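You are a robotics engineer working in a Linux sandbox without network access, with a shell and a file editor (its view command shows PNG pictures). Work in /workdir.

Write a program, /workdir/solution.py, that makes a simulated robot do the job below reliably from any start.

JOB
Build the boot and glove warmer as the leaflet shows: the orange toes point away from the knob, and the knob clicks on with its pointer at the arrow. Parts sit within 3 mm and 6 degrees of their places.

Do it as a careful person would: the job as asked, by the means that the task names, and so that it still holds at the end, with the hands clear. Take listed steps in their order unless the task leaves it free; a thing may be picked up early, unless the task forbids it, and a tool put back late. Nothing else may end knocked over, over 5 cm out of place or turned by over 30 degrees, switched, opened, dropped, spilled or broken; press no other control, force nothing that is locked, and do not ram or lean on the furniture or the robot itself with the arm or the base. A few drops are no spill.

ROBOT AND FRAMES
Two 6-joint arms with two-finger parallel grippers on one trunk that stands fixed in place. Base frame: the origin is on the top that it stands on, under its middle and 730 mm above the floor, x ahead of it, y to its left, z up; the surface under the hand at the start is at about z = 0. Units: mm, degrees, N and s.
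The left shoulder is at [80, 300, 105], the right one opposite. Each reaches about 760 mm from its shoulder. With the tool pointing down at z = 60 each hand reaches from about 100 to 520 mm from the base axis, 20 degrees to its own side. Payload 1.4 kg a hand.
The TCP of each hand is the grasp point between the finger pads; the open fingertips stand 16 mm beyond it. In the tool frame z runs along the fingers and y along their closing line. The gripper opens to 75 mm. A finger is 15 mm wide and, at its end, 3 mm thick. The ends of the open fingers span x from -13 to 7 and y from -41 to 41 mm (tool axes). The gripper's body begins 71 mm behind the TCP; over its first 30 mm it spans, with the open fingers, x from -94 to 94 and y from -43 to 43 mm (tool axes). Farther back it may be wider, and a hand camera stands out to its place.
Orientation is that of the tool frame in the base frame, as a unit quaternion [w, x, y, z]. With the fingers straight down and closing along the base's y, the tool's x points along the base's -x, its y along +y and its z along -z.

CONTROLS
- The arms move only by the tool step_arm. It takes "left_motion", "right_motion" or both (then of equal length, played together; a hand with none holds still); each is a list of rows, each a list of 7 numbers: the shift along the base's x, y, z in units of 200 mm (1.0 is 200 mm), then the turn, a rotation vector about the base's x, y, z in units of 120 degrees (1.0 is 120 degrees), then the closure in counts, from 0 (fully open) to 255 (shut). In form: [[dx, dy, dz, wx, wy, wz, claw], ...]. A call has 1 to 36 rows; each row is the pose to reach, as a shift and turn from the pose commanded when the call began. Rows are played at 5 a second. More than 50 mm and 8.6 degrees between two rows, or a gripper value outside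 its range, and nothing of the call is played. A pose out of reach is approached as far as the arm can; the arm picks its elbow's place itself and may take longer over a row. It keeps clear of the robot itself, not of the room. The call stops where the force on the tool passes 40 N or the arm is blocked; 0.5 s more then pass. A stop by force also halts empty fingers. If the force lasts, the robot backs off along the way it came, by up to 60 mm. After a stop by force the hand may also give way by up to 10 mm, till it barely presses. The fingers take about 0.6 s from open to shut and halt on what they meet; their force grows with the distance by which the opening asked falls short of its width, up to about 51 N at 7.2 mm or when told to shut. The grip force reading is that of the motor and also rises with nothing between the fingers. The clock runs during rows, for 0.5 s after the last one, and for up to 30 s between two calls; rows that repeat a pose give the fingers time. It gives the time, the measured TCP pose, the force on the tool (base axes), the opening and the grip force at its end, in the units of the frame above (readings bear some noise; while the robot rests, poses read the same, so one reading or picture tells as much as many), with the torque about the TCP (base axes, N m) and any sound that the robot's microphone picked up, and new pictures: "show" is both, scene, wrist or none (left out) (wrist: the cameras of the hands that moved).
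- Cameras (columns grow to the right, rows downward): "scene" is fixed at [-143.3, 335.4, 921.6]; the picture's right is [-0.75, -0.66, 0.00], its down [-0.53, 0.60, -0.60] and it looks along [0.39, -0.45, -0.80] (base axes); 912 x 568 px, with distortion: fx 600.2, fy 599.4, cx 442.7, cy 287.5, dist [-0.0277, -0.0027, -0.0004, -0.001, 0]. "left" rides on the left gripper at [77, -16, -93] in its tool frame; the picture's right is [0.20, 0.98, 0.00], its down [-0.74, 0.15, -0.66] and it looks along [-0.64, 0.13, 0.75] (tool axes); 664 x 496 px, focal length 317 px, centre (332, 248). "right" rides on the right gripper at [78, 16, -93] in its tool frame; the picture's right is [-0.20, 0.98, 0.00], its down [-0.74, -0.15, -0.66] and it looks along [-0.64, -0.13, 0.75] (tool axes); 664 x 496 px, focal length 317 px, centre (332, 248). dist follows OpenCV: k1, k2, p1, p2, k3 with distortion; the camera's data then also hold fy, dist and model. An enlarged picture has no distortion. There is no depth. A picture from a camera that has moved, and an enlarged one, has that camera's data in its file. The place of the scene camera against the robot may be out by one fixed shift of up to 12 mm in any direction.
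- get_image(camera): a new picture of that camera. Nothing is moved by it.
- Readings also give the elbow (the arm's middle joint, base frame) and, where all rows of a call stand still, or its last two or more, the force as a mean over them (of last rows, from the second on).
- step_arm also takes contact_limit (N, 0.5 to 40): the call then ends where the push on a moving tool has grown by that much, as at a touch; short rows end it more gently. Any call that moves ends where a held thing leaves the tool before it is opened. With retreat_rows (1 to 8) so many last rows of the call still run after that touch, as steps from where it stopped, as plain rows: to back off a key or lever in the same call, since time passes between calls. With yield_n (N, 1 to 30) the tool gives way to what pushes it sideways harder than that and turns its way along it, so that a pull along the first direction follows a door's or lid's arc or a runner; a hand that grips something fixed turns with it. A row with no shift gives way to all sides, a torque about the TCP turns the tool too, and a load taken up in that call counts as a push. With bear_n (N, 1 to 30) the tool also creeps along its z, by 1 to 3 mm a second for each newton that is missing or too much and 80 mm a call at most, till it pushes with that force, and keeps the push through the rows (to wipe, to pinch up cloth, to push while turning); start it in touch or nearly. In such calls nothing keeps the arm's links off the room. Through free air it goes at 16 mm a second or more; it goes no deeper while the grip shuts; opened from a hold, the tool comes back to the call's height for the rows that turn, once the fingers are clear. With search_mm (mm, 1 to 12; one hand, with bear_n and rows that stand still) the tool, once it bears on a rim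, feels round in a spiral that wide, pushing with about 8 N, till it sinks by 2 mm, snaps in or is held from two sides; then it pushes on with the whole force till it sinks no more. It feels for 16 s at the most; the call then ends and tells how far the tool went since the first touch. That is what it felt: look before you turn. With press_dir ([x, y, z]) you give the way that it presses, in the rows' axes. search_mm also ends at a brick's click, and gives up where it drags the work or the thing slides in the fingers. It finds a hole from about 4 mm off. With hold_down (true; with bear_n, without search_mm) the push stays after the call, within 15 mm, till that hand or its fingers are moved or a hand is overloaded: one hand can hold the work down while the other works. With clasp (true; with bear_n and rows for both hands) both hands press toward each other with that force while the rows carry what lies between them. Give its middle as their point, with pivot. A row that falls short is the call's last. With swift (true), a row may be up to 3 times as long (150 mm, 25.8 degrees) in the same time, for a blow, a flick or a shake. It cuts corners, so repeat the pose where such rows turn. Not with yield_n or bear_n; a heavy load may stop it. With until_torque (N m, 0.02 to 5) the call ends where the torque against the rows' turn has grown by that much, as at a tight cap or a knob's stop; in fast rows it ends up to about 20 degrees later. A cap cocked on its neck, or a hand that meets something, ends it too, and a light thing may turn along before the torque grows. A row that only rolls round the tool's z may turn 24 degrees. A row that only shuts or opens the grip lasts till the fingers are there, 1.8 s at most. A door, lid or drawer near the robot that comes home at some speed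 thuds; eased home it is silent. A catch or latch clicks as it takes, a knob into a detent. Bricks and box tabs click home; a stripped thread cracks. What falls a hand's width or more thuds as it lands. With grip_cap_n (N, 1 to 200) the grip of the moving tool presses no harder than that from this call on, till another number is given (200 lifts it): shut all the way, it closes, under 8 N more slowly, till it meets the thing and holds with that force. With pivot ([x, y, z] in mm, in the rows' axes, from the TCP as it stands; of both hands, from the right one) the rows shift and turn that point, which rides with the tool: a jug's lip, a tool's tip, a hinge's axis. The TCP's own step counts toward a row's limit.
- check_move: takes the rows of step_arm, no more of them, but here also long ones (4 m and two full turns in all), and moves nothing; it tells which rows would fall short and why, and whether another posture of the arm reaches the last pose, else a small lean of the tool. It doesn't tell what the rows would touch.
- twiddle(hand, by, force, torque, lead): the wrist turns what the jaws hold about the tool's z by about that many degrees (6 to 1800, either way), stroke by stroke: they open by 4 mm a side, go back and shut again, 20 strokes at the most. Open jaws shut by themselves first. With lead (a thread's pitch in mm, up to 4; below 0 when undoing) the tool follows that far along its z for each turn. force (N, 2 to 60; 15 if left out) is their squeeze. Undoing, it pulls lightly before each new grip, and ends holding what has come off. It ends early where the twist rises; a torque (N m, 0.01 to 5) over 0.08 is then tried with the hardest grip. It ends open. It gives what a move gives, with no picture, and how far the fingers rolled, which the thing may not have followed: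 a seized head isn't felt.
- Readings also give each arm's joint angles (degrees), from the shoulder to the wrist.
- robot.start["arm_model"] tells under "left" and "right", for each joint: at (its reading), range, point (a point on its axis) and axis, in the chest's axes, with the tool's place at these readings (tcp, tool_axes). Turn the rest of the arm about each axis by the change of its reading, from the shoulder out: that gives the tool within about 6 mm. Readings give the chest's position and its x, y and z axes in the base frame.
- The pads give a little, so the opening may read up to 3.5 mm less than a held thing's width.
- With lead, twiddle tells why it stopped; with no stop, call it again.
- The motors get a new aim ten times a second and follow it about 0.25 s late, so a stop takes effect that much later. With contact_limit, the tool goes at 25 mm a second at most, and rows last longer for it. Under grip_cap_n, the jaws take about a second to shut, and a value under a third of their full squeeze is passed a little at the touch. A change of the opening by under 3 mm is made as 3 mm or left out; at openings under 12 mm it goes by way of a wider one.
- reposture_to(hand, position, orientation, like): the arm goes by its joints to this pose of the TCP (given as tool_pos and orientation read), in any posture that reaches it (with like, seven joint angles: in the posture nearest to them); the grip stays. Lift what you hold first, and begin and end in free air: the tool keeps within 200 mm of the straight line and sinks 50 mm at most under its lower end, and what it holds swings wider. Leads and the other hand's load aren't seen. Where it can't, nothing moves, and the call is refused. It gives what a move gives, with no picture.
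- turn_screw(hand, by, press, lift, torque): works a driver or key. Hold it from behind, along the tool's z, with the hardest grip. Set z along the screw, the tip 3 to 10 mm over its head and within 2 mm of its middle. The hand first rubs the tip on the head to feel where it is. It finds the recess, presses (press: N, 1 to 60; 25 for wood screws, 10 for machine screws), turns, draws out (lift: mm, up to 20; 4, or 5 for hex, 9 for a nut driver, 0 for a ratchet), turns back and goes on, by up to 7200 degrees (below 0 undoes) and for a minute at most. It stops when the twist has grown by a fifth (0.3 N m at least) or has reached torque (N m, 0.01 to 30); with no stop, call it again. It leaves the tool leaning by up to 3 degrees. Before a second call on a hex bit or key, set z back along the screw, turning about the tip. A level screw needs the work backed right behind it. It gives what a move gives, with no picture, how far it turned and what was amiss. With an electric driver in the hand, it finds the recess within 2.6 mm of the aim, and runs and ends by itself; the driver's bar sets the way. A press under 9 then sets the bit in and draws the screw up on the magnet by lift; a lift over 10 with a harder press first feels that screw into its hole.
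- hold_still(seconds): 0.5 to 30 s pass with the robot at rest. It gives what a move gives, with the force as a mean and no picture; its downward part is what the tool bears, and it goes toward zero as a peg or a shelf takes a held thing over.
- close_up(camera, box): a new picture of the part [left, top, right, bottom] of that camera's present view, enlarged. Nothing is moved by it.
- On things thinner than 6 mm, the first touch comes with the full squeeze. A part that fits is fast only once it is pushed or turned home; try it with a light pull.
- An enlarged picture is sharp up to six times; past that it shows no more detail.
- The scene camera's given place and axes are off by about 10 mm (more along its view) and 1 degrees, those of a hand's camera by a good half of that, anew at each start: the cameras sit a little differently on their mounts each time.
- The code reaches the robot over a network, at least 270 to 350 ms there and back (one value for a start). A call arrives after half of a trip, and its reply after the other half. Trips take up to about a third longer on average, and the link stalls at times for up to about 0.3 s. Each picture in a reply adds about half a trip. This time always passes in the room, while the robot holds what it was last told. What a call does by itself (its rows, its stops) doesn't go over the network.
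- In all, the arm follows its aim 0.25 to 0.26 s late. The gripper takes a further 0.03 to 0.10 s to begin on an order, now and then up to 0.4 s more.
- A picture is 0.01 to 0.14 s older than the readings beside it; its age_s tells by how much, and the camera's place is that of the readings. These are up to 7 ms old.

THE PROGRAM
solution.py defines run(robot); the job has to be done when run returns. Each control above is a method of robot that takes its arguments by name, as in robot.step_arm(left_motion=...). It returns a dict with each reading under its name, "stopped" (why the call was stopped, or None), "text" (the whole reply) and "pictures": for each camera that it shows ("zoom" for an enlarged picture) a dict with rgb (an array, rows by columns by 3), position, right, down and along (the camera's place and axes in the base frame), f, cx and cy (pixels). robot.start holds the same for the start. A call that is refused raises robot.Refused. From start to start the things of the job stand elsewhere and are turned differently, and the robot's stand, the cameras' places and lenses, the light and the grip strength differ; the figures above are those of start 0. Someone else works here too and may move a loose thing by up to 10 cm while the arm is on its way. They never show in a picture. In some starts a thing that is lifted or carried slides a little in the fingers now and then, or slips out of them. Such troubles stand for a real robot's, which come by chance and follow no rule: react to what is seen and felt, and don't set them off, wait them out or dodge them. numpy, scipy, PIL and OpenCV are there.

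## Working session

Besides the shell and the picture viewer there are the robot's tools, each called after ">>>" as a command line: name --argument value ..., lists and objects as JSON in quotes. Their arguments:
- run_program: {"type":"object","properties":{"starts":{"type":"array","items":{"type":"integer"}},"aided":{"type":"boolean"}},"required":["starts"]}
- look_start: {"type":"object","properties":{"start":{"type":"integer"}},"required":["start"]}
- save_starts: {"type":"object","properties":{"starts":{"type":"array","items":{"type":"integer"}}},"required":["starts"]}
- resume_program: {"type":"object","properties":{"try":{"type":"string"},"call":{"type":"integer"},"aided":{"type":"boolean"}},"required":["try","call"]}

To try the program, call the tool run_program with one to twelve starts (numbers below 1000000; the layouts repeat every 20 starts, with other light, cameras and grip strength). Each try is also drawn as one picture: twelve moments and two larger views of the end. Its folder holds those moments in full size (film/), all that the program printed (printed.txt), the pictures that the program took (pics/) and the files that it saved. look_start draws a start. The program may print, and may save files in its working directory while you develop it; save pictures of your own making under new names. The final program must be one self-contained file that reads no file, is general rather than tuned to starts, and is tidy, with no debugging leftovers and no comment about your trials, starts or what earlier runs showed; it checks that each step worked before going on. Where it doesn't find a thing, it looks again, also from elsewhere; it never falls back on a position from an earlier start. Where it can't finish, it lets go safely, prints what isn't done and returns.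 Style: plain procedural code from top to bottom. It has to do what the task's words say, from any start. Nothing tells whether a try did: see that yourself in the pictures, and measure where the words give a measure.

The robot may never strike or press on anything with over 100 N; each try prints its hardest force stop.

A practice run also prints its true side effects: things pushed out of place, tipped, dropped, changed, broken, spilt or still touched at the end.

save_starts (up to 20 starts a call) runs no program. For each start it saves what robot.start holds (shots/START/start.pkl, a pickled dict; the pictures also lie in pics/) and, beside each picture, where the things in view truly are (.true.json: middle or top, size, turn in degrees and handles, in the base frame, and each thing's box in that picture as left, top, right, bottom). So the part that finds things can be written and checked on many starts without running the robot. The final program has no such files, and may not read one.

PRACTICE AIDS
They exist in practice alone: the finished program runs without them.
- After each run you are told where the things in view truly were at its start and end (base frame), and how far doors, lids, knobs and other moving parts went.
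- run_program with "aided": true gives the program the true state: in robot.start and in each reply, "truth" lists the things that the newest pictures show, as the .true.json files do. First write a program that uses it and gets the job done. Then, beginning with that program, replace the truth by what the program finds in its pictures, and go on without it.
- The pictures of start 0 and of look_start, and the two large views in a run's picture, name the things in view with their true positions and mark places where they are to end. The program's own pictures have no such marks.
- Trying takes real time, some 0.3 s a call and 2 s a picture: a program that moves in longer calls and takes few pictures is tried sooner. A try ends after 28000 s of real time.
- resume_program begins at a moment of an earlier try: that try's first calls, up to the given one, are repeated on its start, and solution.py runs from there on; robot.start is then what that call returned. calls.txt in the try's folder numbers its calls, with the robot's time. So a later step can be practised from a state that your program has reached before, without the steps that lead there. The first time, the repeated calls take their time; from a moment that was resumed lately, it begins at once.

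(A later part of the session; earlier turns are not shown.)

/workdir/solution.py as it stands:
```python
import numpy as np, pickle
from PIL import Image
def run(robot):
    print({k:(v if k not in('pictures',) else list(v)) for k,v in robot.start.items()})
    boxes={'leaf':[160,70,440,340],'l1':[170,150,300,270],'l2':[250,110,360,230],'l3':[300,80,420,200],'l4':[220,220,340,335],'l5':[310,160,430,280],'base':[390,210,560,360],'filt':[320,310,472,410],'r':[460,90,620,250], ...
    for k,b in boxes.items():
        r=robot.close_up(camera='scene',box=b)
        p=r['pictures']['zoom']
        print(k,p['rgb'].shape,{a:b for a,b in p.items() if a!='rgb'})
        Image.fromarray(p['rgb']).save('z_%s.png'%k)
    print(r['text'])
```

```bash
cd /workdir; cat > tmp/kin.py <<'E'
import pickle,json,numpy as np
from scipy.spatial.transform import Rotation as Ro
np.set_printoptions(precision=2,suppress=True,linewidth=150)
for i in (0,5,10):
  s=pickle.load(open(f'shots/{i}/start.pkl','rb'))
  for h in('left','right'):
    m=s['arm_model'][h]
    P=np.array(m['point']);A=np.array(m['axis']);q=np.array(m['at']);tcp=np.array(m['tcp']);T=np.array(m['tool_axes'])
    # go to the zero config (0,0,0,90,90,90,0)
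    q0=np.array([0,0,0,90,90,90,0.])
    for j in (0,1,3,4,5,6):
        R=Ro.from_rotvec(A[j]*np.radians(q0[j]-q[j])).as_matrix()
        c=P[j].copy()
        P[j+1:]=(P[j+1:]-c)@R.T+c;A[j+1:]=A[j+1:]@R.T;tcp=R@(tcp-c)+c;T=T@R.T
    if i!=5: print(i,h,P.ravel(),'\n',A.ravel(),'\n',tcp,T.ravel())
    p=s['pictures'][h]; w,x,y,z=s[h+'_orientation'];R=Ro.from_quat([x,y,z,w]).as_matrix()
    print('cam',R.T@(p['position']-s[h+'_tool_pos']),100*R.T@p['right'],100*R.T@p['down'],100*R.T@p['along'],p['f'],p['rgb'].shape, list(p))
for i in range(20):
  s=pickle.load(open(f'shots/{i}/start.pkl','rb'))
  o=[]
  for h in('left','right'):
    p=s['pictures'][h]; w,x,y,z=s[h+'_orientation'];R=Ro.from_quat([x,y,z,w]).as_matrix()
    o+=[R.T@(p['position']-s[h+'_tool_pos']),100*R.T@p['along'],p['f']]
  print(i,*o)
print([t for t in json.load(open('shots/1/pics/000_scene.true.json'))['things'] if t['name'] in('warmer base','leaflet')])
print([t for t in json.load(open('shots/14/pics/000_scene.true.json'))['things'] if t['name'] in('boot liner box','leaflet')])
E
python3 tmp/kin.py
python3 - <<'E'
import cv2,numpy as np
ims=[cv2.resize(cv2.imread(f'/workdir/shots/{i}/pics/000_{c}.png'),None,fx=.6,fy=.6,interpolation=cv2.INTER_AREA) for i,c in [(2,'left'),(3,'right'),(4,'left'),(6,'right'),(7,'left'),(9,'right'),(10,'left'),(11,'right'),(12,'right'),(14,'left'),(15,'left'),(19,'left')]]
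cv2.imwrite('/workdir/tmp/w.png',np.vstack([np.hstack(ims[i:i+4]) for i in (0,4,8)]))
E
```

```text
0 left [ 60.   300.   -40.9   80.   299.93   0.    80.   299.93   0.    80.05 299.97 264.02 325.02 299.9  324.04 364.48 299.95 250.05 325.01 299.92 214.71] 
 [ 0.  0. -1.  0.  1.  0.  0.  0.  0.  0.  1. -0.  0.  1. -0.  1. -0. -0.  0. -0.  1.] 
 [280.95 299.92  83.76] [-1.  0.  0.  0.  1. -0. -0.  0. -1.]
cam [ 77.2  -15.58 -94.21] [20.29 97.92  0.  ] [-73.96  15.32 -65.53] [-64.17  13.29  75.53] 317.4 (496, 664, 3) ['position', 'right', 'down', 'along', 'f', 'cx', 'cy', 'age_s', 'rgb']
0 right [  60.   -300.    -40.9    79.99 -300.01   -0.     79.99 -300.01   -0.     80.   -300.01  264.09  324.91 -299.99  324.07  364.48 -300.01  250.02
  324.94 -299.99  214.76] 
 [ 0.  0.  1. -0.  1.  0.  0.  0.  0. -0.  1. -0. -0.  1. -0. -1.  0. -0.  0.  0. -1.] 
 [ 280.94 -300.04   83.72] [-1. -0. -0. -0.  1.  0.  0.  0. -1.]
cam [ 76.64  16.68 -92.8 ] [-20.5   97.87   0.  ] [-73.81 -15.45 -65.68] [-64.28 -13.47  75.41] 317.4 (496, 664, 3) ['position', 'right', 'down', 'along', 'f', 'cx', 'cy', 'age_s', 'rgb']
cam [ 77.36 -15.83 -94.26] [20.49 97.88  0.23] [-73.87  15.62 -65.56] [-64.2   13.27  75.51] 317.4 (496, 664, 3) ['position', 'right', 'down', 'along', 'f', 'cx', 'cy', 'age_s', 'rgb']
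cam [ 76.86  16.83 -92.62] [-20.14  97.95   0.36] [-73.88 -14.95 -65.71] [-64.32 -13.5   75.38] 317.4 (496, 664, 3) ['position', 'right', 'down', 'along', 'f', 'cx', 'cy', 'age_s', 'rgb']
10 left [ 60.   300.   -40.9   80.   299.94  -0.    80.   299.94  -0.    79.97 299.95 263.98 325.04 299.96 323.99 364.48 300.03 249.99 324.99 299.98 214.76] 
 [ 0.  0. -1. -0.  1.  0.  0.  0.  0. -0.  1. -0. -0.  1. -0.  1.  0. -0.  0. -0.  1.] 
 [281.05 299.99  83.7 ] [-1. -0.  0. -0.  1.  0. -0.  0. -1.]
cam [ 77.07 -15.73 -94.67] [20.32 97.92 -0.09] [-73.93  15.28 -65.59] [-64.21  13.38  75.49] 317.4 (496, 664, 3) ['position', 'right', 'down', 'along', 'f', 'cx', 'cy', 'age_s', 'rgb']
10 right [  60.   -300.    -40.9    80.   -299.93    0.     80.   -299.93    0.     79.95 -299.99  264.04  324.97 -299.99  324.    364.53 -300.03  250.04
  325.   -299.99  214.7 ] 
 [ 0.  0.  1. -0.  1.  0.  0.  0.  0. -0.  1.  0. -0.  1. -0. -1. -0. -0.  0.  0. -1.] 
 [ 280.96 -299.98   83.76] [-1. -0. -0. -0.  1.  0.  0.  0. -1.]
cam [ 76.89  16.44 -92.75] [-20.37  97.9    0.02] [-73.81 -15.33 -65.72] [-64.33 -13.41  75.37] 317.4 (496, 664, 3) ['position', 'right', 'down', 'along', 'f', 'cx', 'cy', 'age_s', 'rgb']
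0 [ 77.2  -15.58 -94.21] [-64.17  13.29  75.53] 317.4 [ 76.64  16.68 -92.8 ] [-64.28 -13.47  75.41] 317.4
1 [ 77.56 -15.62 -94.27] [-64.32  13.42  75.39] 317.4 [ 76.91  16.52 -92.57] [-64.26 -13.62  75.39] 317.4
2 [ 77.4  -15.38 -94.36] [-64.41  13.42  75.3 ] 317.4 [ 77.08  16.47 -92.62] [-64.37 -13.15  75.38] 317.4
3 [ 77.35 -15.53 -94.21] [-64.25  13.64  75.41] 317.4 [ 76.82  16.78 -92.88] [-64.26 -13.15  75.48] 317.4
4 [ 77.42 -15.63 -94.56] [-64.15  13.33  75.56] 317.4 [ 76.89  16.84 -92.6 ] [-64.31 -13.35  75.41] 317.4
5 [ 77.36 -15.83 -94.26] [-64.2   13.27  75.51] 317.4 [ 76.86  16.83 -92.62] [-64.32 -13.5   75.38] 317.4
6 [ 77.13 -15.64 -94.5 ] [-64.29  13.26  75.44] 317.4 [ 77.37  16.42 -92.49] [-64.46 -13.18  75.31] 317.4
7 [ 77.23 -15.63 -94.21] [-64.49  13.22  75.28] 317.4 [ 76.72  16.47 -92.87] [-64.44 -13.31  75.3 ] 317.4
8 [ 77.53 -15.87 -94.53] [-64.28  13.39  75.43] 317.4 [ 76.86  16.95 -92.89] [-64.36 -13.41  75.36] 317.4
9 [ 77.64 -15.08 -94.21] [-64.4   13.35  75.34] 317.4 [ 76.69  16.47 -92.52] [-64.3  -13.32  75.43] 317.4
10 [ 77.07 -15.73 -94.67] [-64.21  13.38  75.49] 317.4 [ 76.89  16.44 -92.75] [-64.33 -13.41  75.37] 317.4
11 [ 77.29 -15.64 -94.23] [-64.2   13.35  75.5 ] 317.4 [ 76.82  16.6  -93.1 ] [-64.22 -13.43  75.47] 317.4
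12 [ 76.98 -15.48 -94.37] [-64.44  13.29  75.31] 317.4 [ 77.11  16.78 -92.71] [-64.54 -13.46  75.19] 317.4
13 [ 77.34 -15.92 -94.68] [-64.27  13.21  75.46] 317.4 [ 76.95  16.53 -92.41] [-64.35 -13.33  75.38] 317.4
14 [ 77.37 -15.82 -94.43] [-64.29  13.53  75.38] 317.4 [ 77.    16.33 -92.75] [-64.22 -13.21  75.5 ] 317.4
15 [ 77.51 -15.57 -94.78] [-64.19  13.49  75.48] 317.4 [ 76.77  16.3  -92.62] [-64.24 -13.16  75.5 ] 317.4
16 [ 77.48 -15.59 -94.19] [-64.23  13.33  75.48] 317.4 [ 76.93  16.7  -92.49] [-64.21 -13.33  75.5 ] 317.4
17 [ 78.59 -15.93 -92.86] [-64.21  13.36  75.49] 317.4 [ 76.96  16.58 -92.87] [-64.15 -13.45  75.53] 317.4
18 [ 77.28 -15.3  -94.27] [-64.16  13.26  75.55] 317.4 [ 77.01  16.68 -92.82] [-64.29 -13.46  75.41] 317.4
19 [ 77.04 -15.67 -94.09] [-64.27  13.56  75.41] 317.4 [ 76.8   16.63 -92.82] [-64.35 -13.23  75.39] 317.4
[{'name': 'warmer base', 'centre': [255.0, -100.0, 39.0], 'size': [260.0, 150.0, 78.0], 'yaw': -90.0, 'tilt': 0, 'foot_top_z': [0.0, 78.0], 'box': [302, 244, 515, 434]}, {'name': 'leaflet', 'centre': [617.0, -109.0, 133.0], 'size': [420.0, 193.0, 265.0], 'yaw': -89.0, 'tilt': 0, 'foot_top_z': [0.0, 265.0], 'box': [67, -3, 399, 318]}]
[{'name': 'leaflet', 'centre': [615.0, 29.0, 133.0], 'size': [420.0, 193.0, 265.0], 'yaw': -93.0, 'tilt': 0, 'foot_top_z': [0.0, 265.0], 'box': [537, 67, 776, 279]}, {'name': 'boot liner box', 'centre': [700.0, -500.0, 80.0], 'size': [120.0, 60.0, 160.0], 'yaw': -99.0, 'tilt': 0, 'foot_top_z': [0.0, 160.0], 'box': [861, 267, 916, 370]}]
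```

View /workdir/tmp/w.png

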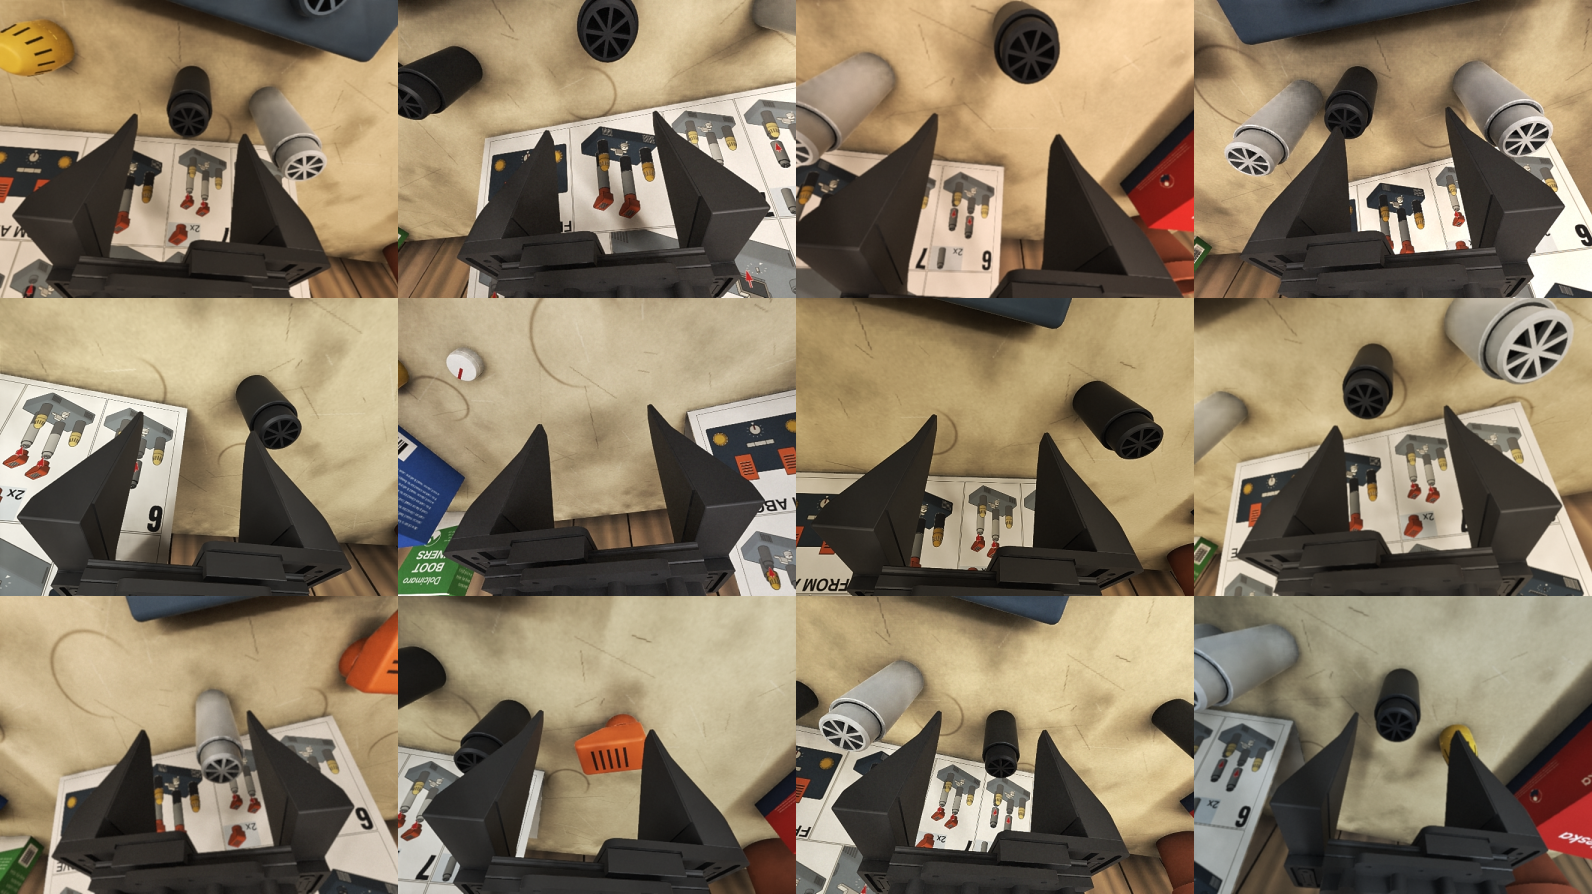

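```bash
cd /workdir; mkdir -p dev
cat > dev/kin.py <<'E'
import numpy as np
from scipy.spatial.transform import Rotation as Rot
SIDE={'left':-1.0,'right':1.0}
LO=np.array([-148,-88,2,-88,2,-118.]);HI=np.array([173,118,175,88,178,118.])
DOWN=np.diag([-1.,1,-1])
def rx(a):
    c,s=np.cos(np.radians(a)),np.sin(np.radians(a));return np.array([[1,0,0],[0,c,-s],[0,s,c]])
def ry(a):
    c,s=np.cos(np.radians(a)),np.sin(np.radians(a));return np.array([[c,0,s],[0,1,0],[-s,0,c]])
def rz(a):
    c,s=np.cos(np.radians(a)),np.sin(np.radians(a));return np.array([[c,-s,0],[s,c,0],[0,0,1]])
def pose(R=np.eye(3),p=(0,0,0)):
    T=np.eye(4);T[:3,:3]=R;T[:3,3]=p;return T
def frames(h,q):
    s=SIDE[h]
    a=pose(rz(s*q[0]),(60,-300*s,104.9))
    b=a@pose(ry(q[1]),(20,0,0))
    c=b@pose(ry(q[2]-90),(0,0,264))
    d=c@pose(ry(q[3]-90),(245,0,60))
    e=d@pose(rx(-s*(q[4]-90)),(0,0,-74))
    f=e@pose(rz(-s*q[5]))
    return [a,b,c,d,e,f,f@pose(DOWN,(-44,0,-166.3))]
def fk(h,q): return frames(h,q)[-1]
def ik(h,T):
    s=SIDE[h];R=T[:3,:3]
    W=T[:3,3]-44*R[:,0]-166.3*R[:,2]-np.array([60,-300*s,104.9])
    yaw=np.degrees(np.arctan2(W[1],W[0]))
    M=rz(-yaw)@R@DOWN
    pitch=np.degrees(np.arctan2(M[0,2],M[2,2]));side=np.degrees(np.arcsin(-np.clip(M[1,2],-1,1)));roll=np.degrees(np.arctan2(M[1,0],M[1,1]))
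    x=np.hypot(W[0],W[1])-20+74*np.sin(np.radians(pitch));z=W[2]+74*np.cos(np.radians(pitch))
    L=np.hypot(245,60);d=np.hypot(x,z)
    if not 20<d<264+L: return None
    a=np.degrees(np.arctan2(x,z)-np.arccos((264**2+d*d-L*L)/(2*264*d)))
    b=np.degrees(np.arccos((d*d-264**2-L*L)/(2*264*L))+np.arctan2(60,245))
    return np.array([s*yaw,a,b,pitch-a-b+180,90-s*side,-s*roll])
def margin(q): return -99 if q is None else min((q-LO).min(),(HI-q).min())
def reading(r,h):
    w,x,y,z=r[h+'_orientation'];return pose(Rot.from_quat([x,y,z,w]).as_matrix(),r[h+'_tool_pos'])
def joints(r,h): return np.delete(np.array(r[h+'_joint angles']),2)
def tool(p,az,tilt): return pose(rz(az)@ry(-tilt)@DOWN,p)
def row(A,B,g):
    return [*((B[:3,3]-A[:3,3])/200),*(np.degrees(Rot.from_matrix(B[:3,:3]@A[:3,:3].T).as_rotvec())/120),g]
def dist(A,B): return np.linalg.norm(B[:3,3]-A[:3,3]),np.degrees(Rot.from_matrix(B[:3,:3]@A[:3,:3].T).magnitude())
E
cat > tmp/t.py <<'E'
import sys;sys.path.insert(0,'dev')
from kin import *
import pickle
np.set_printoptions(precision=1,suppress=True,linewidth=150)
for i in (0,2,10):
  s=pickle.load(open(f'shots/{i}/start.pkl','rb'))
  for h in SIDE:
    print(joints(s,h),ik(h,reading(s,h)),dist(fk(h,joints(s,h)),reading(s,h)))
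q=np.array([20,10,80,40,60,30.])
for h in SIDE: print(ik(h,fk(h,q)))
# reach map: for each height and radius the range of workable tilts
for z in (10,50,100,150,200,250,300,340):
    o=[]
    for r in (80,120,160,200,250,300,350,400,450,500,550,600):
        ok=[t for t in range(-40,91,2) if margin(ik('right',tool((60+r,-300,z),0,t)))>4]
        o.append('%d:%s'%(r,'%d..%d'%(ok[0],ok[-1]) if ok else '-'))
    print(z,' '.join(o))
E
python3 tmp/t.py
```

```text
[ 0.4 25.7 75.6 79.8 89.8  0.4] [ 0.4 25.7 75.7 79.8 89.8  0.4] (np.float64(0.2981793522948789), np.float64(0.0578243432690765))
[-62.3  21.3  80.3  77.9  90.5 -61.9] [-62.2  21.2  80.4  77.9  90.5 -62. ] (np.float64(0.2722951362094251), np.float64(0.1746892594397391))
[ 0.4 25.9 72.8 82.5 89.8  0.4] [ 0.4 25.9 72.8 82.6 89.8  0.4] (np.float64(0.1475530300128599), np.float64(0.07004893204331819))
[-36.1   1.  102.   78.   89.9 -35.5] [-36.1   1.  101.9  78.   89.9 -35.5] (np.float64(0.5708450076429151), np.float64(0.1169693862643894))
[ 0.4 25.6 78.2 77.5 89.8  0.3] [ 0.4 25.5 78.4 77.4 89.8  0.3] (np.float64(0.4015774727457744), np.float64(0.057641050853899374))
[ 0.4 22.8 68.8 61.8 89.9  0.4] [ 0.4 22.8 68.8 61.8 89.8  0.4] (np.float64(0.16742251558729945), np.float64(0.0665853816104383))
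[20. 10. 80. 40. 60. 30.]
[20. 10. 80. 40. 60. 30.]
10 80:-40..32 120:-40..40 160:-40..46 200:-40..48 250:-34..52 300:-26..62 350:-18..76 400:-10..78 450:-2..82 500:8..86 550:20..90 600:30..90
50 80:-40..36 120:-40..44 160:-40..54 200:-34..60 250:-26..62 300:-20..68 350:-12..80 400:-6..84 450:2..86 500:12..90 550:22..90 600:34..90
100 80:-16..42 120:-22..50 160:-20..58 200:-18..68 250:-14..74 300:-10..78 350:-4..88 400:2..90 450:8..90 500:16..90 550:28..90 600:38..90
150 80:22..42 120:6..58 160:0..66 200:-2..74 250:-2..86 300:0..88 350:4..90 400:10..90 450:16..90 500:24..90 550:34..90 600:44..90
200 80:38..42 120:24..58 160:16..74 200:12..82 250:10..90 300:12..90 350:14..90 400:18..90 450:24..90 500:30..90 550:40..90 600:50..90
250 80:- 120:38..58 160:30..82 200:26..90 250:22..90 300:22..90 350:24..90 400:26..90 450:32..90 500:38..90 550:48..90 600:56..90
300 80:- 120:48..58 160:42..82 200:36..90 250:34..90 300:32..90 350:34..90 400:36..90 450:40..90 500:48..90 550:56..90 600:64..90
340 80:- 120:56..58 160:50..82 200:46..90 250:42..90 300:40..90 350:40..90 400:44..90 450:48..90 500:56..90 550:62..90 600:70..90
```

```bash
cd /workdir; cat > dev/exp_common.py <<'E'
import pickle
LOG=[]
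S={}
def rec(kind,r,**kw):
    d={k:v for k,v in r.items() if k not in('pictures','truth')}
    d['pictures']={c:{k:v for k,v in p.items()} for c,p in r.get('pictures',{}).items()}
    LOG.append((kind,d,kw))
    if 'right_tool_pos' in r: S['r']=r
    return r
def dump(): pickle.dump(LOG,open('log.pkl','wb'))
def go(robot,h,T,g=0,show=None,step=40,**kw):
    A=reading(S['r'],h);q0=ik(h,A);q1=ik(h,T)
    n=1
    while True:
        P=[fk(h,q0+(q1-q0)*(i/n)) for i in range(n+1)]
        if all(dist(a,b)[0]<step and dist(a,b)[1]<8 for a,b in zip(P,P[1:])):break
        n+=1
    rows=[row(A,p,g) for p in P[1:]]+[row(A,T,g)]
    if show: kw['show']=show
    return rec('go',robot.step_arm(**{h+'_motion':rows},**kw),T=T,h=h)
E
cat > dev/e1.py <<'E'
def run(robot):
    rec('start',robot.start)
    by={0:-200,2:300,3:-350,10:200}
    tr=robot.start['truth']
    b=[t for t in tr if t['name']=='warmer base']
    B=np.array(b[0]['centre']) if b else np.array([255,-200,39.])
    B[2]=60
    h='left' if B[1]>0 else 'right';s=SIDE[h]
    A=reading(S['r'],h)
    az=np.degrees(np.arctan2(A[1,3]+300*s,A[0,3]-60))
    T=tool(A[:3,3]+(0,0,90),az,18);go(robot,h,T)
    rng=np.random.default_rng(1)
    n=0
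    cam=np.array([77,16*s,-93.]);Rc=np.array([[-.2*s,.98,0],[-.74,-.15*s,-.66],[-.64,-.13*s,.75]])
    while n<22:
        q=np.array([rng.uniform(-70,70),rng.uniform(-50,40),rng.uniform(40,150),rng.uniform(20,84),rng.uniform(60,120),rng.uniform(-100,100)])
        T=fk(h,q)
        if not(170<T[2,3]<330 and 100<T[0,3]<420 and abs(T[1,3])>80 and T[1,3]*s<0 and T[2,2]<-.6):continue
        c=T[:3,3]+T[:3,:3]@cam
        P=B+np.array([[41,55,18],[41,-55,18],[-36,97,18],[-36,-97,18]])
        v=(P-c)@T[:3,:3]@Rc.T;u=v[:,:2]/v[:,2:]*317
        if v[:,2].min()<50 or abs(u[:,0]).max()>300 or u[:,1].min()<-225 or u[:,1].max()>-20:continue
        r=go(robot,h,T,show='wrist');n+=1
        print(n,q.round(),r['stopped'],(reading(r,h)[:3,3]-T[:3,3]).round(1),(joints(r,h)-q).round(2),r[h+'_ft_force'],r['t'])
        if n in(3,8):
            p=robot.start['pictures']['scene'];v=np.array([p['right'],p['down'],p['along']])@(T[:3,3]-T[:3,2]*80-p['position']);u=v[:2]/v[2]*p['f']+(p['cx'],p['cy']);w=170*p['f']/v[2]
            try: rec('zoom',robot.close_up(camera='scene',box=[int(x) for x in (max(0,u[0]-w),max(0,u[1]-w*.8),min(911,u[0]+w),min(567,u[1]+w*.8))]))
            except Exception as e: print(e)
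    print(r['text'])
    rec('zoom',robot.close_up(camera=h,box=[166,0,498,248]))
    rec('zoom',robot.close_up(camera=h,box=[0,0,664,496]))
    dump()
E
cat dev/kin.py dev/exp_common.py dev/e1.py > solution.py
```

```text
(no output)
```

>>> run_program --starts '[1,2]' --aided true

```text
start 1: the program ran to its end; ended at 61 s after 27 calls; force stops 0; side effects: none; picture: runs/003_start1/film.png
truly, at the start (base frame, mm): short tube middle [390.0, 13.0, 44.0], turned 14.0 degrees; short tube middle [419.0, -163.0, 44.0], turned -103.0 degrees; short tube middle [459.0, -415.0, 44.0], turned 51.0 degrees; short tube middle [361.0, -311.0, 44.0], turned 15.0 degrees; long tube middle [282.0, 190.0, 59.0], turned -126.0 degrees; boot nozzle middle [451.0, 161.0, 28.0], turned -128.0 degrees; glove nozzle middle [130.0, 47.0, 32.0], turned 7.0 degrees; long tube middle [195.0, -308.0, 59.0], turned 138.0 degrees; boot nozzle middle [328.0, -470.0, 28.0], turned -29.0 degrees; glove nozzle middle [81.0, -77.0, 32.0], turned -53.0 degrees; air filter middle [254.0, 78.0, 36.0], turned 3.0 degrees; timer knob middle [266.0, -325.0, 9.0], turned 132.0 degrees; work glove box middle [400.0, 495.0, 40.0], turned -92.0 degrees; warmer base middle [255.0, -100.0, 39.0], turned -90.0 degrees; filter rest middle [254.0, 78.0, 9.0], turned 3.0 degrees; leaflet middle [617.0, -109.0, 133.0], turned -89.0 degrees
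truly, at the end (base frame, mm): short tube middle [390.0, 13.0, 44.0], turned 14.0 degrees; short tube middle [419.0, -163.0, 44.0], turned -103.0 degrees; short tube middle [459.0, -415.0, 44.0], turned 51.0 degrees; short tube middle [361.0, -311.0, 44.0], turned 15.0 degrees; long tube middle [282.0, 190.0, 59.0], turned -126.0 degrees; boot nozzle middle [451.0, 161.0, 28.0], turned -128.0 degrees; glove nozzle middle [130.0, 47.0, 32.0], turned 7.0 degrees; long tube middle [195.0, -308.0, 59.0], turned 138.0 degrees; boot nozzle middle [328.0, -470.0, 28.0], turned -29.0 degrees; glove nozzle middle [81.0, -77.0, 32.0], turned -53.0 degrees; air filter middle [254.0, 78.0, 36.0], turned 3.0 degrees; timer knob middle [266.0, -325.0, 9.0], turned 132.0 degrees; work glove box middle [400.0, 495.0, 40.0], turned -92.0 degrees; warmer base middle [255.0, -100.0, 39.0], turned -90.0 degrees; filter rest middle [254.0, 78.0, 9.0], turned 3.0 degrees; flower pot middle [680.0, 520.0, 60.0], turned -90.0 degrees
 103.  32.] None [-1.7 -1.4 -1.9] [-0.09 -0.37  0.69 -0.08 -0.3   0.3 ] [-0.8, -0.7, -0.7] 23.9
9 [ 18. -49. 114.  83.  66. -34.] None [0.5 1.1 0.5] [ 1.07 -0.04  0.06 -0.58  0.61  1.07] [-1.2, -1.1, -1.8] 27.0
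10 [ -6. -22. 108.  81.  68. -33.] None [ 0.1 -0.3  0.2] [-0.01  0.18 -0.16  0.1   0.06 -0.16] [0.5, -0.1, 0.4] 29.2
11 [ 51. -44. 113.  79. 100.  12.] None [1.4 0.4 0.3] [-0.4   0.22 -0.1  -0.2  -0.15 -0.68] [1.2, -1.0, -0.9] 31.2
12 [ 35. -23. 106.  73.  72.  -0.] None [-2.  -1.8 -1.4] [-0.13 -0.48  0.54  0.18  0.02  0.15] [-0.3, -0.1, -1.7] 33.0
13 [ 25. -26. 103.  84.  74. -84.] None [ 1.9  3.6 -0.2] [ 0.36  0.68 -0.22 -0.42 -0.4   0.67] [-0.7, 0.2, -0.4] 36.3
14 [ 27. -48. 114.  78.  78.  24.] None [-0.3 -1.5  1.9] [-0.97  0.6  -0.83  0.91 -0.62 -1.17] [1.3, -1.5, -0.6] 40.2
15 [ 17. -35. 117.  82.  65. -85.] None [ 1.8 -0.7  0.5] [-0.68  0.03  0.04 -0.14 -0.29 -0.79] [-0.1, 0.4, 0.8] 44.0
16 [ 39. -22. 105.  79.  79.  -0.] None [-2.   0.1 -2.3] [ 0.06 -0.45  0.84 -0.4  -0.49  0.16] [-0.8, -0.4, -0.4] 47.0
17 [ 53. -35. 107.  80. 101.  -6.] None [1.2 0.5 1.6] [-0.45  0.08 -0.32 -0.17 -0.17 -0.02] [-0.8, 0.2, -1.7] 49.0
18 [ 60. -32.  99.  74.  92.  34.] None [ 0.4 -1.3 -1.1] [ 0.    0.06  0.12  0.21  0.21 -0.52] [0.0, -0.6, 0.3] 51.2
19 [ 52. -35. 115.  78. 101.  65.] None [-1.2  3.2  3. ] [ 1.04 -0.15 -0.4  -0.17  0.17  0.96] [-1.0, 0.7, 1.2] 53.6
20 [ 11. -36. 122.  71.  63.  11.] None [ 0.2 -3.  -1.7] [-0.41 -0.01  0.13  0.24  0.71 -0.19] [0.3, -0.7, 0.8] 55.6
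21 [ 43. -22. 112.  64.  97.  30.] None [ 0.7  0.2 -1.8] [-0.37  0.14  0.35 -0.51 -0.47 -0.54] [0.8, -0.3, 0.3] 57.4
22 [ 19. -45. 112.  77.  83. -28.] None [-1.4 -0.2  1. ] [-0.04 -0.16 -0.21  0.33 -0.24 -0.08] [-0.8, 1.0, -0.1] 59.8
t: 59.8
left_tool_pos: [397.1, 296.3, 113.0]
left_orientation: [-0.012, 0.001, 1.0, -0.003]
left_ft_force: [0.3, -0.7, 1.0]
left_moment: [-0.02, 0.02, -0.02]
left_grip_width: 75.0
left_gripper_force: 0.1
left_joint angles: [0.4, 25.7, 0.0, 75.9, 79.8, 89.7, 0.4]
left_elbow: [195.0, 299.0, 343.0]
right_tool_pos: [196.9, -253.0, 228.9]
right_orientation: [0.321, -0.39, 0.862, 0.036]
right_ft_force: [-0.8, 1.0, -0.1]
right_moment: [0.0, 0.01, -0.05]
right_grip_width: 75.0
right_gripper_force: 0.0
right_joint angles: [18.5, -45.5, 0.0, 111.3, 77.2, 82.5, -27.7]
right_elbow: [-100.0, -353.0, 289.9]
right joints allow a turn about the tool's z of: [110.0, -110.0]
chest position: [0.0, -0.3, 105.0]
chest axes: [[1.0, 0.0, 0.0], [0.0, 1.0, 0.0], [0.0, 0.0, 1.0]]

start 2: the program ran to its end; ended at 55 s after 27 calls; force stops 0; side effects: none; picture: runs/003_start2/film.png
truly, at the start (base frame, mm): short tube middle [404.0, 294.0, 44.0], turned 81.0 degrees; short tube middle [217.0, 679.0, 44.0], turned -66.0 degrees; short tube middle [411.0, -25.0, 44.0], turned -18.0 degrees; short tube middle [149.0, 16.0, 44.0], turned 116.0 degrees; long tube middle [403.0, 390.0, 59.0], turned 35.0 degrees; boot nozzle middle [245.0, 513.0, 28.0], turned 69.0 degrees; glove nozzle middle [137.0, 764.0, 32.0], turned 75.0 degrees; long tube middle [294.0, 54.0, 59.0], turned 125.0 degrees; boot nozzle middle [313.0, -113.0, 28.0], turned 89.0 degrees; glove nozzle middle [399.0, 142.0, 32.0], turned 47.0 degrees; air filter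 middle [82.0, 436.0, 36.0], turned 11.0 degrees; timer knob middle [175.0, 99.0, 9.0], turned 175.0 degrees; warmer base middle [255.0, 300.0, 39.0], turned -90.0 degrees; leaflet middle [587.0, 265.0, 133.0], turned -81.0 degrees; snow boot box middle [401.0, -295.0, 60.0], turned -88.0 degrees
truly, at the end (base frame, mm): short tube middle [404.0, 294.0, 44.0], turned 81.0 degrees; short tube middle [217.0, 679.0, 44.0], turned -66.0 degrees; short tube middle [411.0, -25.0, 44.0], turned -18.0 degrees; short tube middle [149.0, 16.0, 44.0], turned 116.0 degrees; long tube middle [403.0, 390.0, 59.0], turned 35.0 degrees; boot nozzle middle [245.0, 513.0, 28.0], turned 69.0 degrees; glove nozzle middle [137.0, 764.0, 32.0], turned 75.0 degrees; long tube middle [294.0, 54.0, 59.0], turned 125.0 degrees; boot nozzle middle [313.0, -113.0, 28.0], turned 89.0 degrees; glove nozzle middle [399.0, 142.0, 32.0], turned 47.0 degrees; timer knob middle [175.0, 99.0, 9.0], turned 175.0 degrees; warmer base middle [255.0, 300.0, 39.0], turned -90.0 degrees; snow boot box middle [401.0, -295.0, 60.0], turned -88.0 degrees; filter rest middle [82.0, 436.0, 9.0], turned 11.0 degrees; leaflet middle [587.0, 265.0, 133.0], turned -81.0 degrees
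0.  80. 118.  40.] None [ 2.6 -0.7 -1.3] [-1.12  0.21  0.27 -1.   -0.66 -1.16] [0.8, 0.2, 0.8] 19.2
9 [ -7. -45. 116.  80.  87. -14.] None [ 0.5  1.9 -0.9] [-1.   -0.14  0.37 -0.33 -0.26 -0.6 ] [1.8, -1.4, -2.1] 22.1
10 [-33. -37. 122.  68.  70. -75.] None [-3.  -1.7  1.8] [-0.12 -0.47 -0.33  0.96 -0.15 -0.09] [0.2, -0.2, -0.2] 24.3
11 [ 10. -38. 113.  81.  89.  24.] None [ 0.9 -0.5  0.1] [ 0.29  0.02  0.12 -0.31  0.24  0.07] [-0.1, 1.9, -2.3] 27.3
12 [-16. -40. 116.  84.  70. -33.] None [1.3 1.4 1.5] [-0.27  0.74 -0.62  0.19  0.06 -0.3 ] [0.3, -1.3, -1.2] 30.3
13 [-24. -44. 122.  72.  74. -38.] None [-1.7 -1.1  0.8] [-0.49 -0.29 -0.1   0.56 -0.69 -0.6 ] [0.2, 0.1, 2.6] 32.0
14 [ 22. -47. 122.  81. 110. -15.] None [ 1.8  1.  -0.9] [-0.95 -0.24  0.45 -0.87 -0.2  -0.59] [-0.4, 0.5, 0.9] 34.0
15 [  5. -40. 107.  80.  77.  31.] None [-2.9 -0.6 -0.2] [ 0.58 -0.4   0.17  0.29  0.17  0.1 ] [-0.6, -3.0, 1.5] 37.0
16 [ 30. -39. 114.  76. 103.  33.] None [ 1.2  0.5 -0.4] [-0.63 -0.08  0.24 -0.37 -0.52 -0.52] [-0.4, -1.4, 2.3] 39.1
17 [ -7. -45. 120.  80.  94.  -7.] None [ 0.8 -1.4  2.5] [ 1.4   0.06 -0.51  0.21  0.85  1.55] [1.2, -0.2, 0.7] 41.0
18 [ 50. -35. 115.  83. 119.  36.] None [-1.7 -1.6 -0.7] [0.8  0.19 0.09 0.34 0.02 0.73] [0.2, -0.4, -0.5] 42.9
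19 [ 58. -40. 114.  82. 120.  71.] None [ 1.   3.  -3.1] [-1.42 -0.26  0.74 -0.55 -0.5  -1.55] [0.1, -0.2, -0.1] 45.4
20 [-31. -45. 122.  81.  69. -55.] None [-0.2  1.1  1.9] [-1.18  0.52 -0.6   0.7  -0.69 -0.9 ] [-0.4, 2.8, 1.3] 48.8
21 [-53. -31. 117.  81.  60. -93.] None [-2.1 -2.  -2.2] [ 0.13 -0.26  0.51  0.31  0.32 -0.05] [0.6, -0.7, -1.3] 51.1
22 [ 11. -34. 113.  76.  88.   1.] None [ 2.9 -3.3 -0.2] [ 1.39  0.68 -0.18 -0.46  0.73  1.04] [-1.1, 0.0, -3.1] 53.7
t: 53.7
left_tool_pos: [219.4, 258.1, 190.2]
left_orientation: [0.204, 0.09, 0.974, -0.039]
left_ft_force: [-1.1, 0.0, -3.1]
left_moment: [-0.02, 0.02, 0.0]
left_grip_width: 75.0
left_gripper_force: 0.1
left_joint angles: [12.6, -33.1, 0.0, 113.2, 75.9, 88.5, 2.3]
left_elbow: [-60.9, 327.2, 326.1]
right_tool_pos: [236.7, -460.2, 132.9]
right_orientation: [-0.006, 0.005, 1.0, 0.005]
right_ft_force: [0.3, -0.7, 0.0]
right_moment: [-0.02, -0.01, 0.02]
right_grip_width: 75.0
right_gripper_force: 0.2
right_joint angles: [-36.1, 1.0, 0.0, 102.0, 78.0, 89.9, -35.5]
right_elbow: [79.8, -314.1, 368.7]
left joints allow a turn about the tool's z of: [140.0, -130.0]
chest position: [0.2, -0.2, 105.2]
chest axes: [[1.0, 0.0, 0.0], [0.0, 1.0, 0.0], [0.0, 0.0, 1.0]]
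```

```bash
cd /workdir; ls runs/003_start1 runs/003_start1/pics | head -20; python3 - <<'E'
import cv2,numpy as np,pickle
L=pickle.load(open('runs/003_start1/log.pkl','rb'))
L2=pickle.load(open('runs/003_start2/log.pkl','rb'))
z=[d['pictures']['zoom'] for k,d,kw in L+L2 if k=='zoom']
print([(p['rgb'].shape,p['f'],p['cx'],p['cy']) for p in z])
ims=[cv2.resize(z[i]['rgb'][...,::-1],(800,500)) for i in (0,1,4,5)]
cv2.imwrite('tmp/a.png',np.vstack([np.hstack(ims[:2]),np.hstack(ims[2:])]))
cv2.imwrite('tmp/b.png',np.hstack([z[2]['rgb'],z[3]['rgb']])[...,::-1])
E
```

```text
runs/003_start1:
calls.txt
film
film.png
log.pkl
pics
printed.txt
solution.py

runs/003_start1/pics:
000_left.json
000_left.png
000_right.json
000_right.png
000_scene.json
000_scene.png
002_right.json
002_right.png
003_right.json
003_right.png
[((572, 912, 3), 1839.0, 90.8, 495.2), ((572, 912, 3), 1741.2, 343.9, 430.9), ((496, 664, 3), 634.7, 332.0, 496.0), ((496, 664, 3), 317.4, 332.0, 248.0), ((572, 912, 3), 4038.0, 567.6, 817.2), ((572, 912, 3), 3795.2, 563.4, 564.0), ((496, 664, 3), 634.7, 332.0, 496.0), ((496, 664, 3), 317.4, 332.0, 248.0)]
```

View /workdir/tmp/a.png

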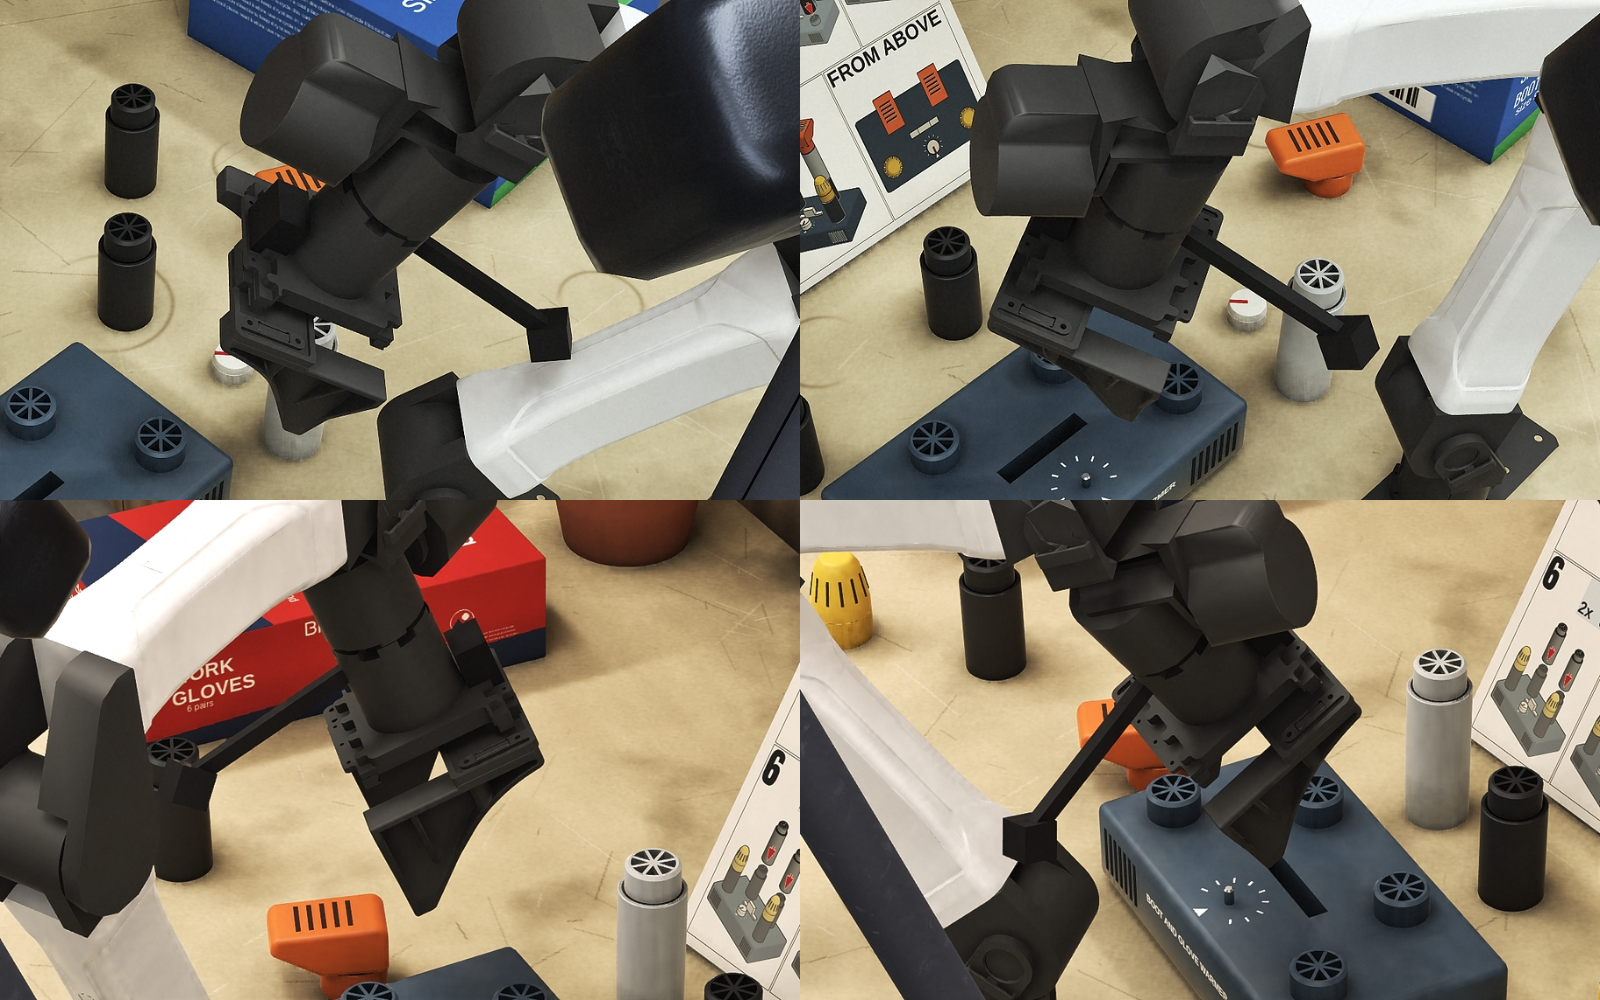

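View /workdir/tmp/b.png

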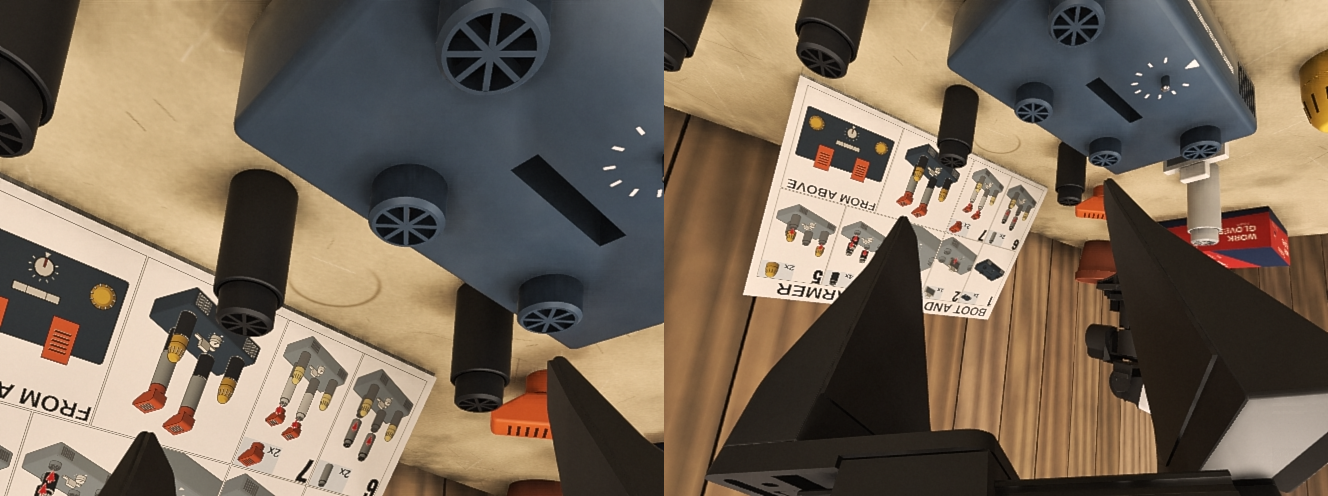

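```bash
cd /workdir; cat > tmp/rect.py <<'E'
import cv2,numpy as np,json,pickle
from scipy.optimize import least_squares
from scipy.spatial.transform import Rotation as Rot
im=cv2.imread('runs/001_start0/z_base.png')
R=np.array([[-0.7537,-0.6572,0],[-0.5265,0.6038,-0.5985],[0.3933,-0.4511,-0.8011]]);c=np.array([-143.3,335.4,921.6]);f,cx,cy=2280,332.8,295.3
def rect(z,x0,y0,half,k):
    u,v=np.meshgrid(np.arange(-half[1]*k,half[1]*k),np.arange(-half[0]*k,half[0]*k))
    P=np.stack([x0-v/k,y0-u/k,0*u+z],-1);q=(P-c)@R.T
    return cv2.remap(im,(q[...,0]/q[...,2]*f+cx).astype('f'),(q[...,1]/q[...,2]*f+cy).astype('f'),cv2.INTER_CUBIC)
for uv,z in [((461,126),78),((639,151),78),((316,260),78),((388,404),78),((500,212),60),((519,226),60),((407,302),60),((428,316),60),((534,308),60),((535,295),72),((567,330),60)]:
    d=np.array([(uv[0]-cx)/f,(uv[1]-cy)/f,1])@R;print(uv,(c+d*(z-c[2])/d[2]).round(1))
a=rect(60,260,-205,(100,150),5)
cv2.imwrite('tmp/a.png',a)
E
python3 tmp/rect.py
```

```text
(461, 126) [ 291.5 -258.7   78. ]
(639, 151) [ 216.4 -303.    78. ]
(316, 260) [ 290.3 -150.    78. ]
(388, 404) [ 212.5 -110.2   78. ]
(500, 212) [ 251.7 -241.1   60. ]
(519, 226) [ 239.4 -240.3   60. ]
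(407, 302) [ 250.8 -169.8   60. ]
(428, 316) [ 238.1 -170.    60. ]
(534, 308) [ 203.6 -206.3   60. ]
(535, 295) [ 203. -205.   72.]
(567, 330) [ 184.1 -206.3   60. ]
```

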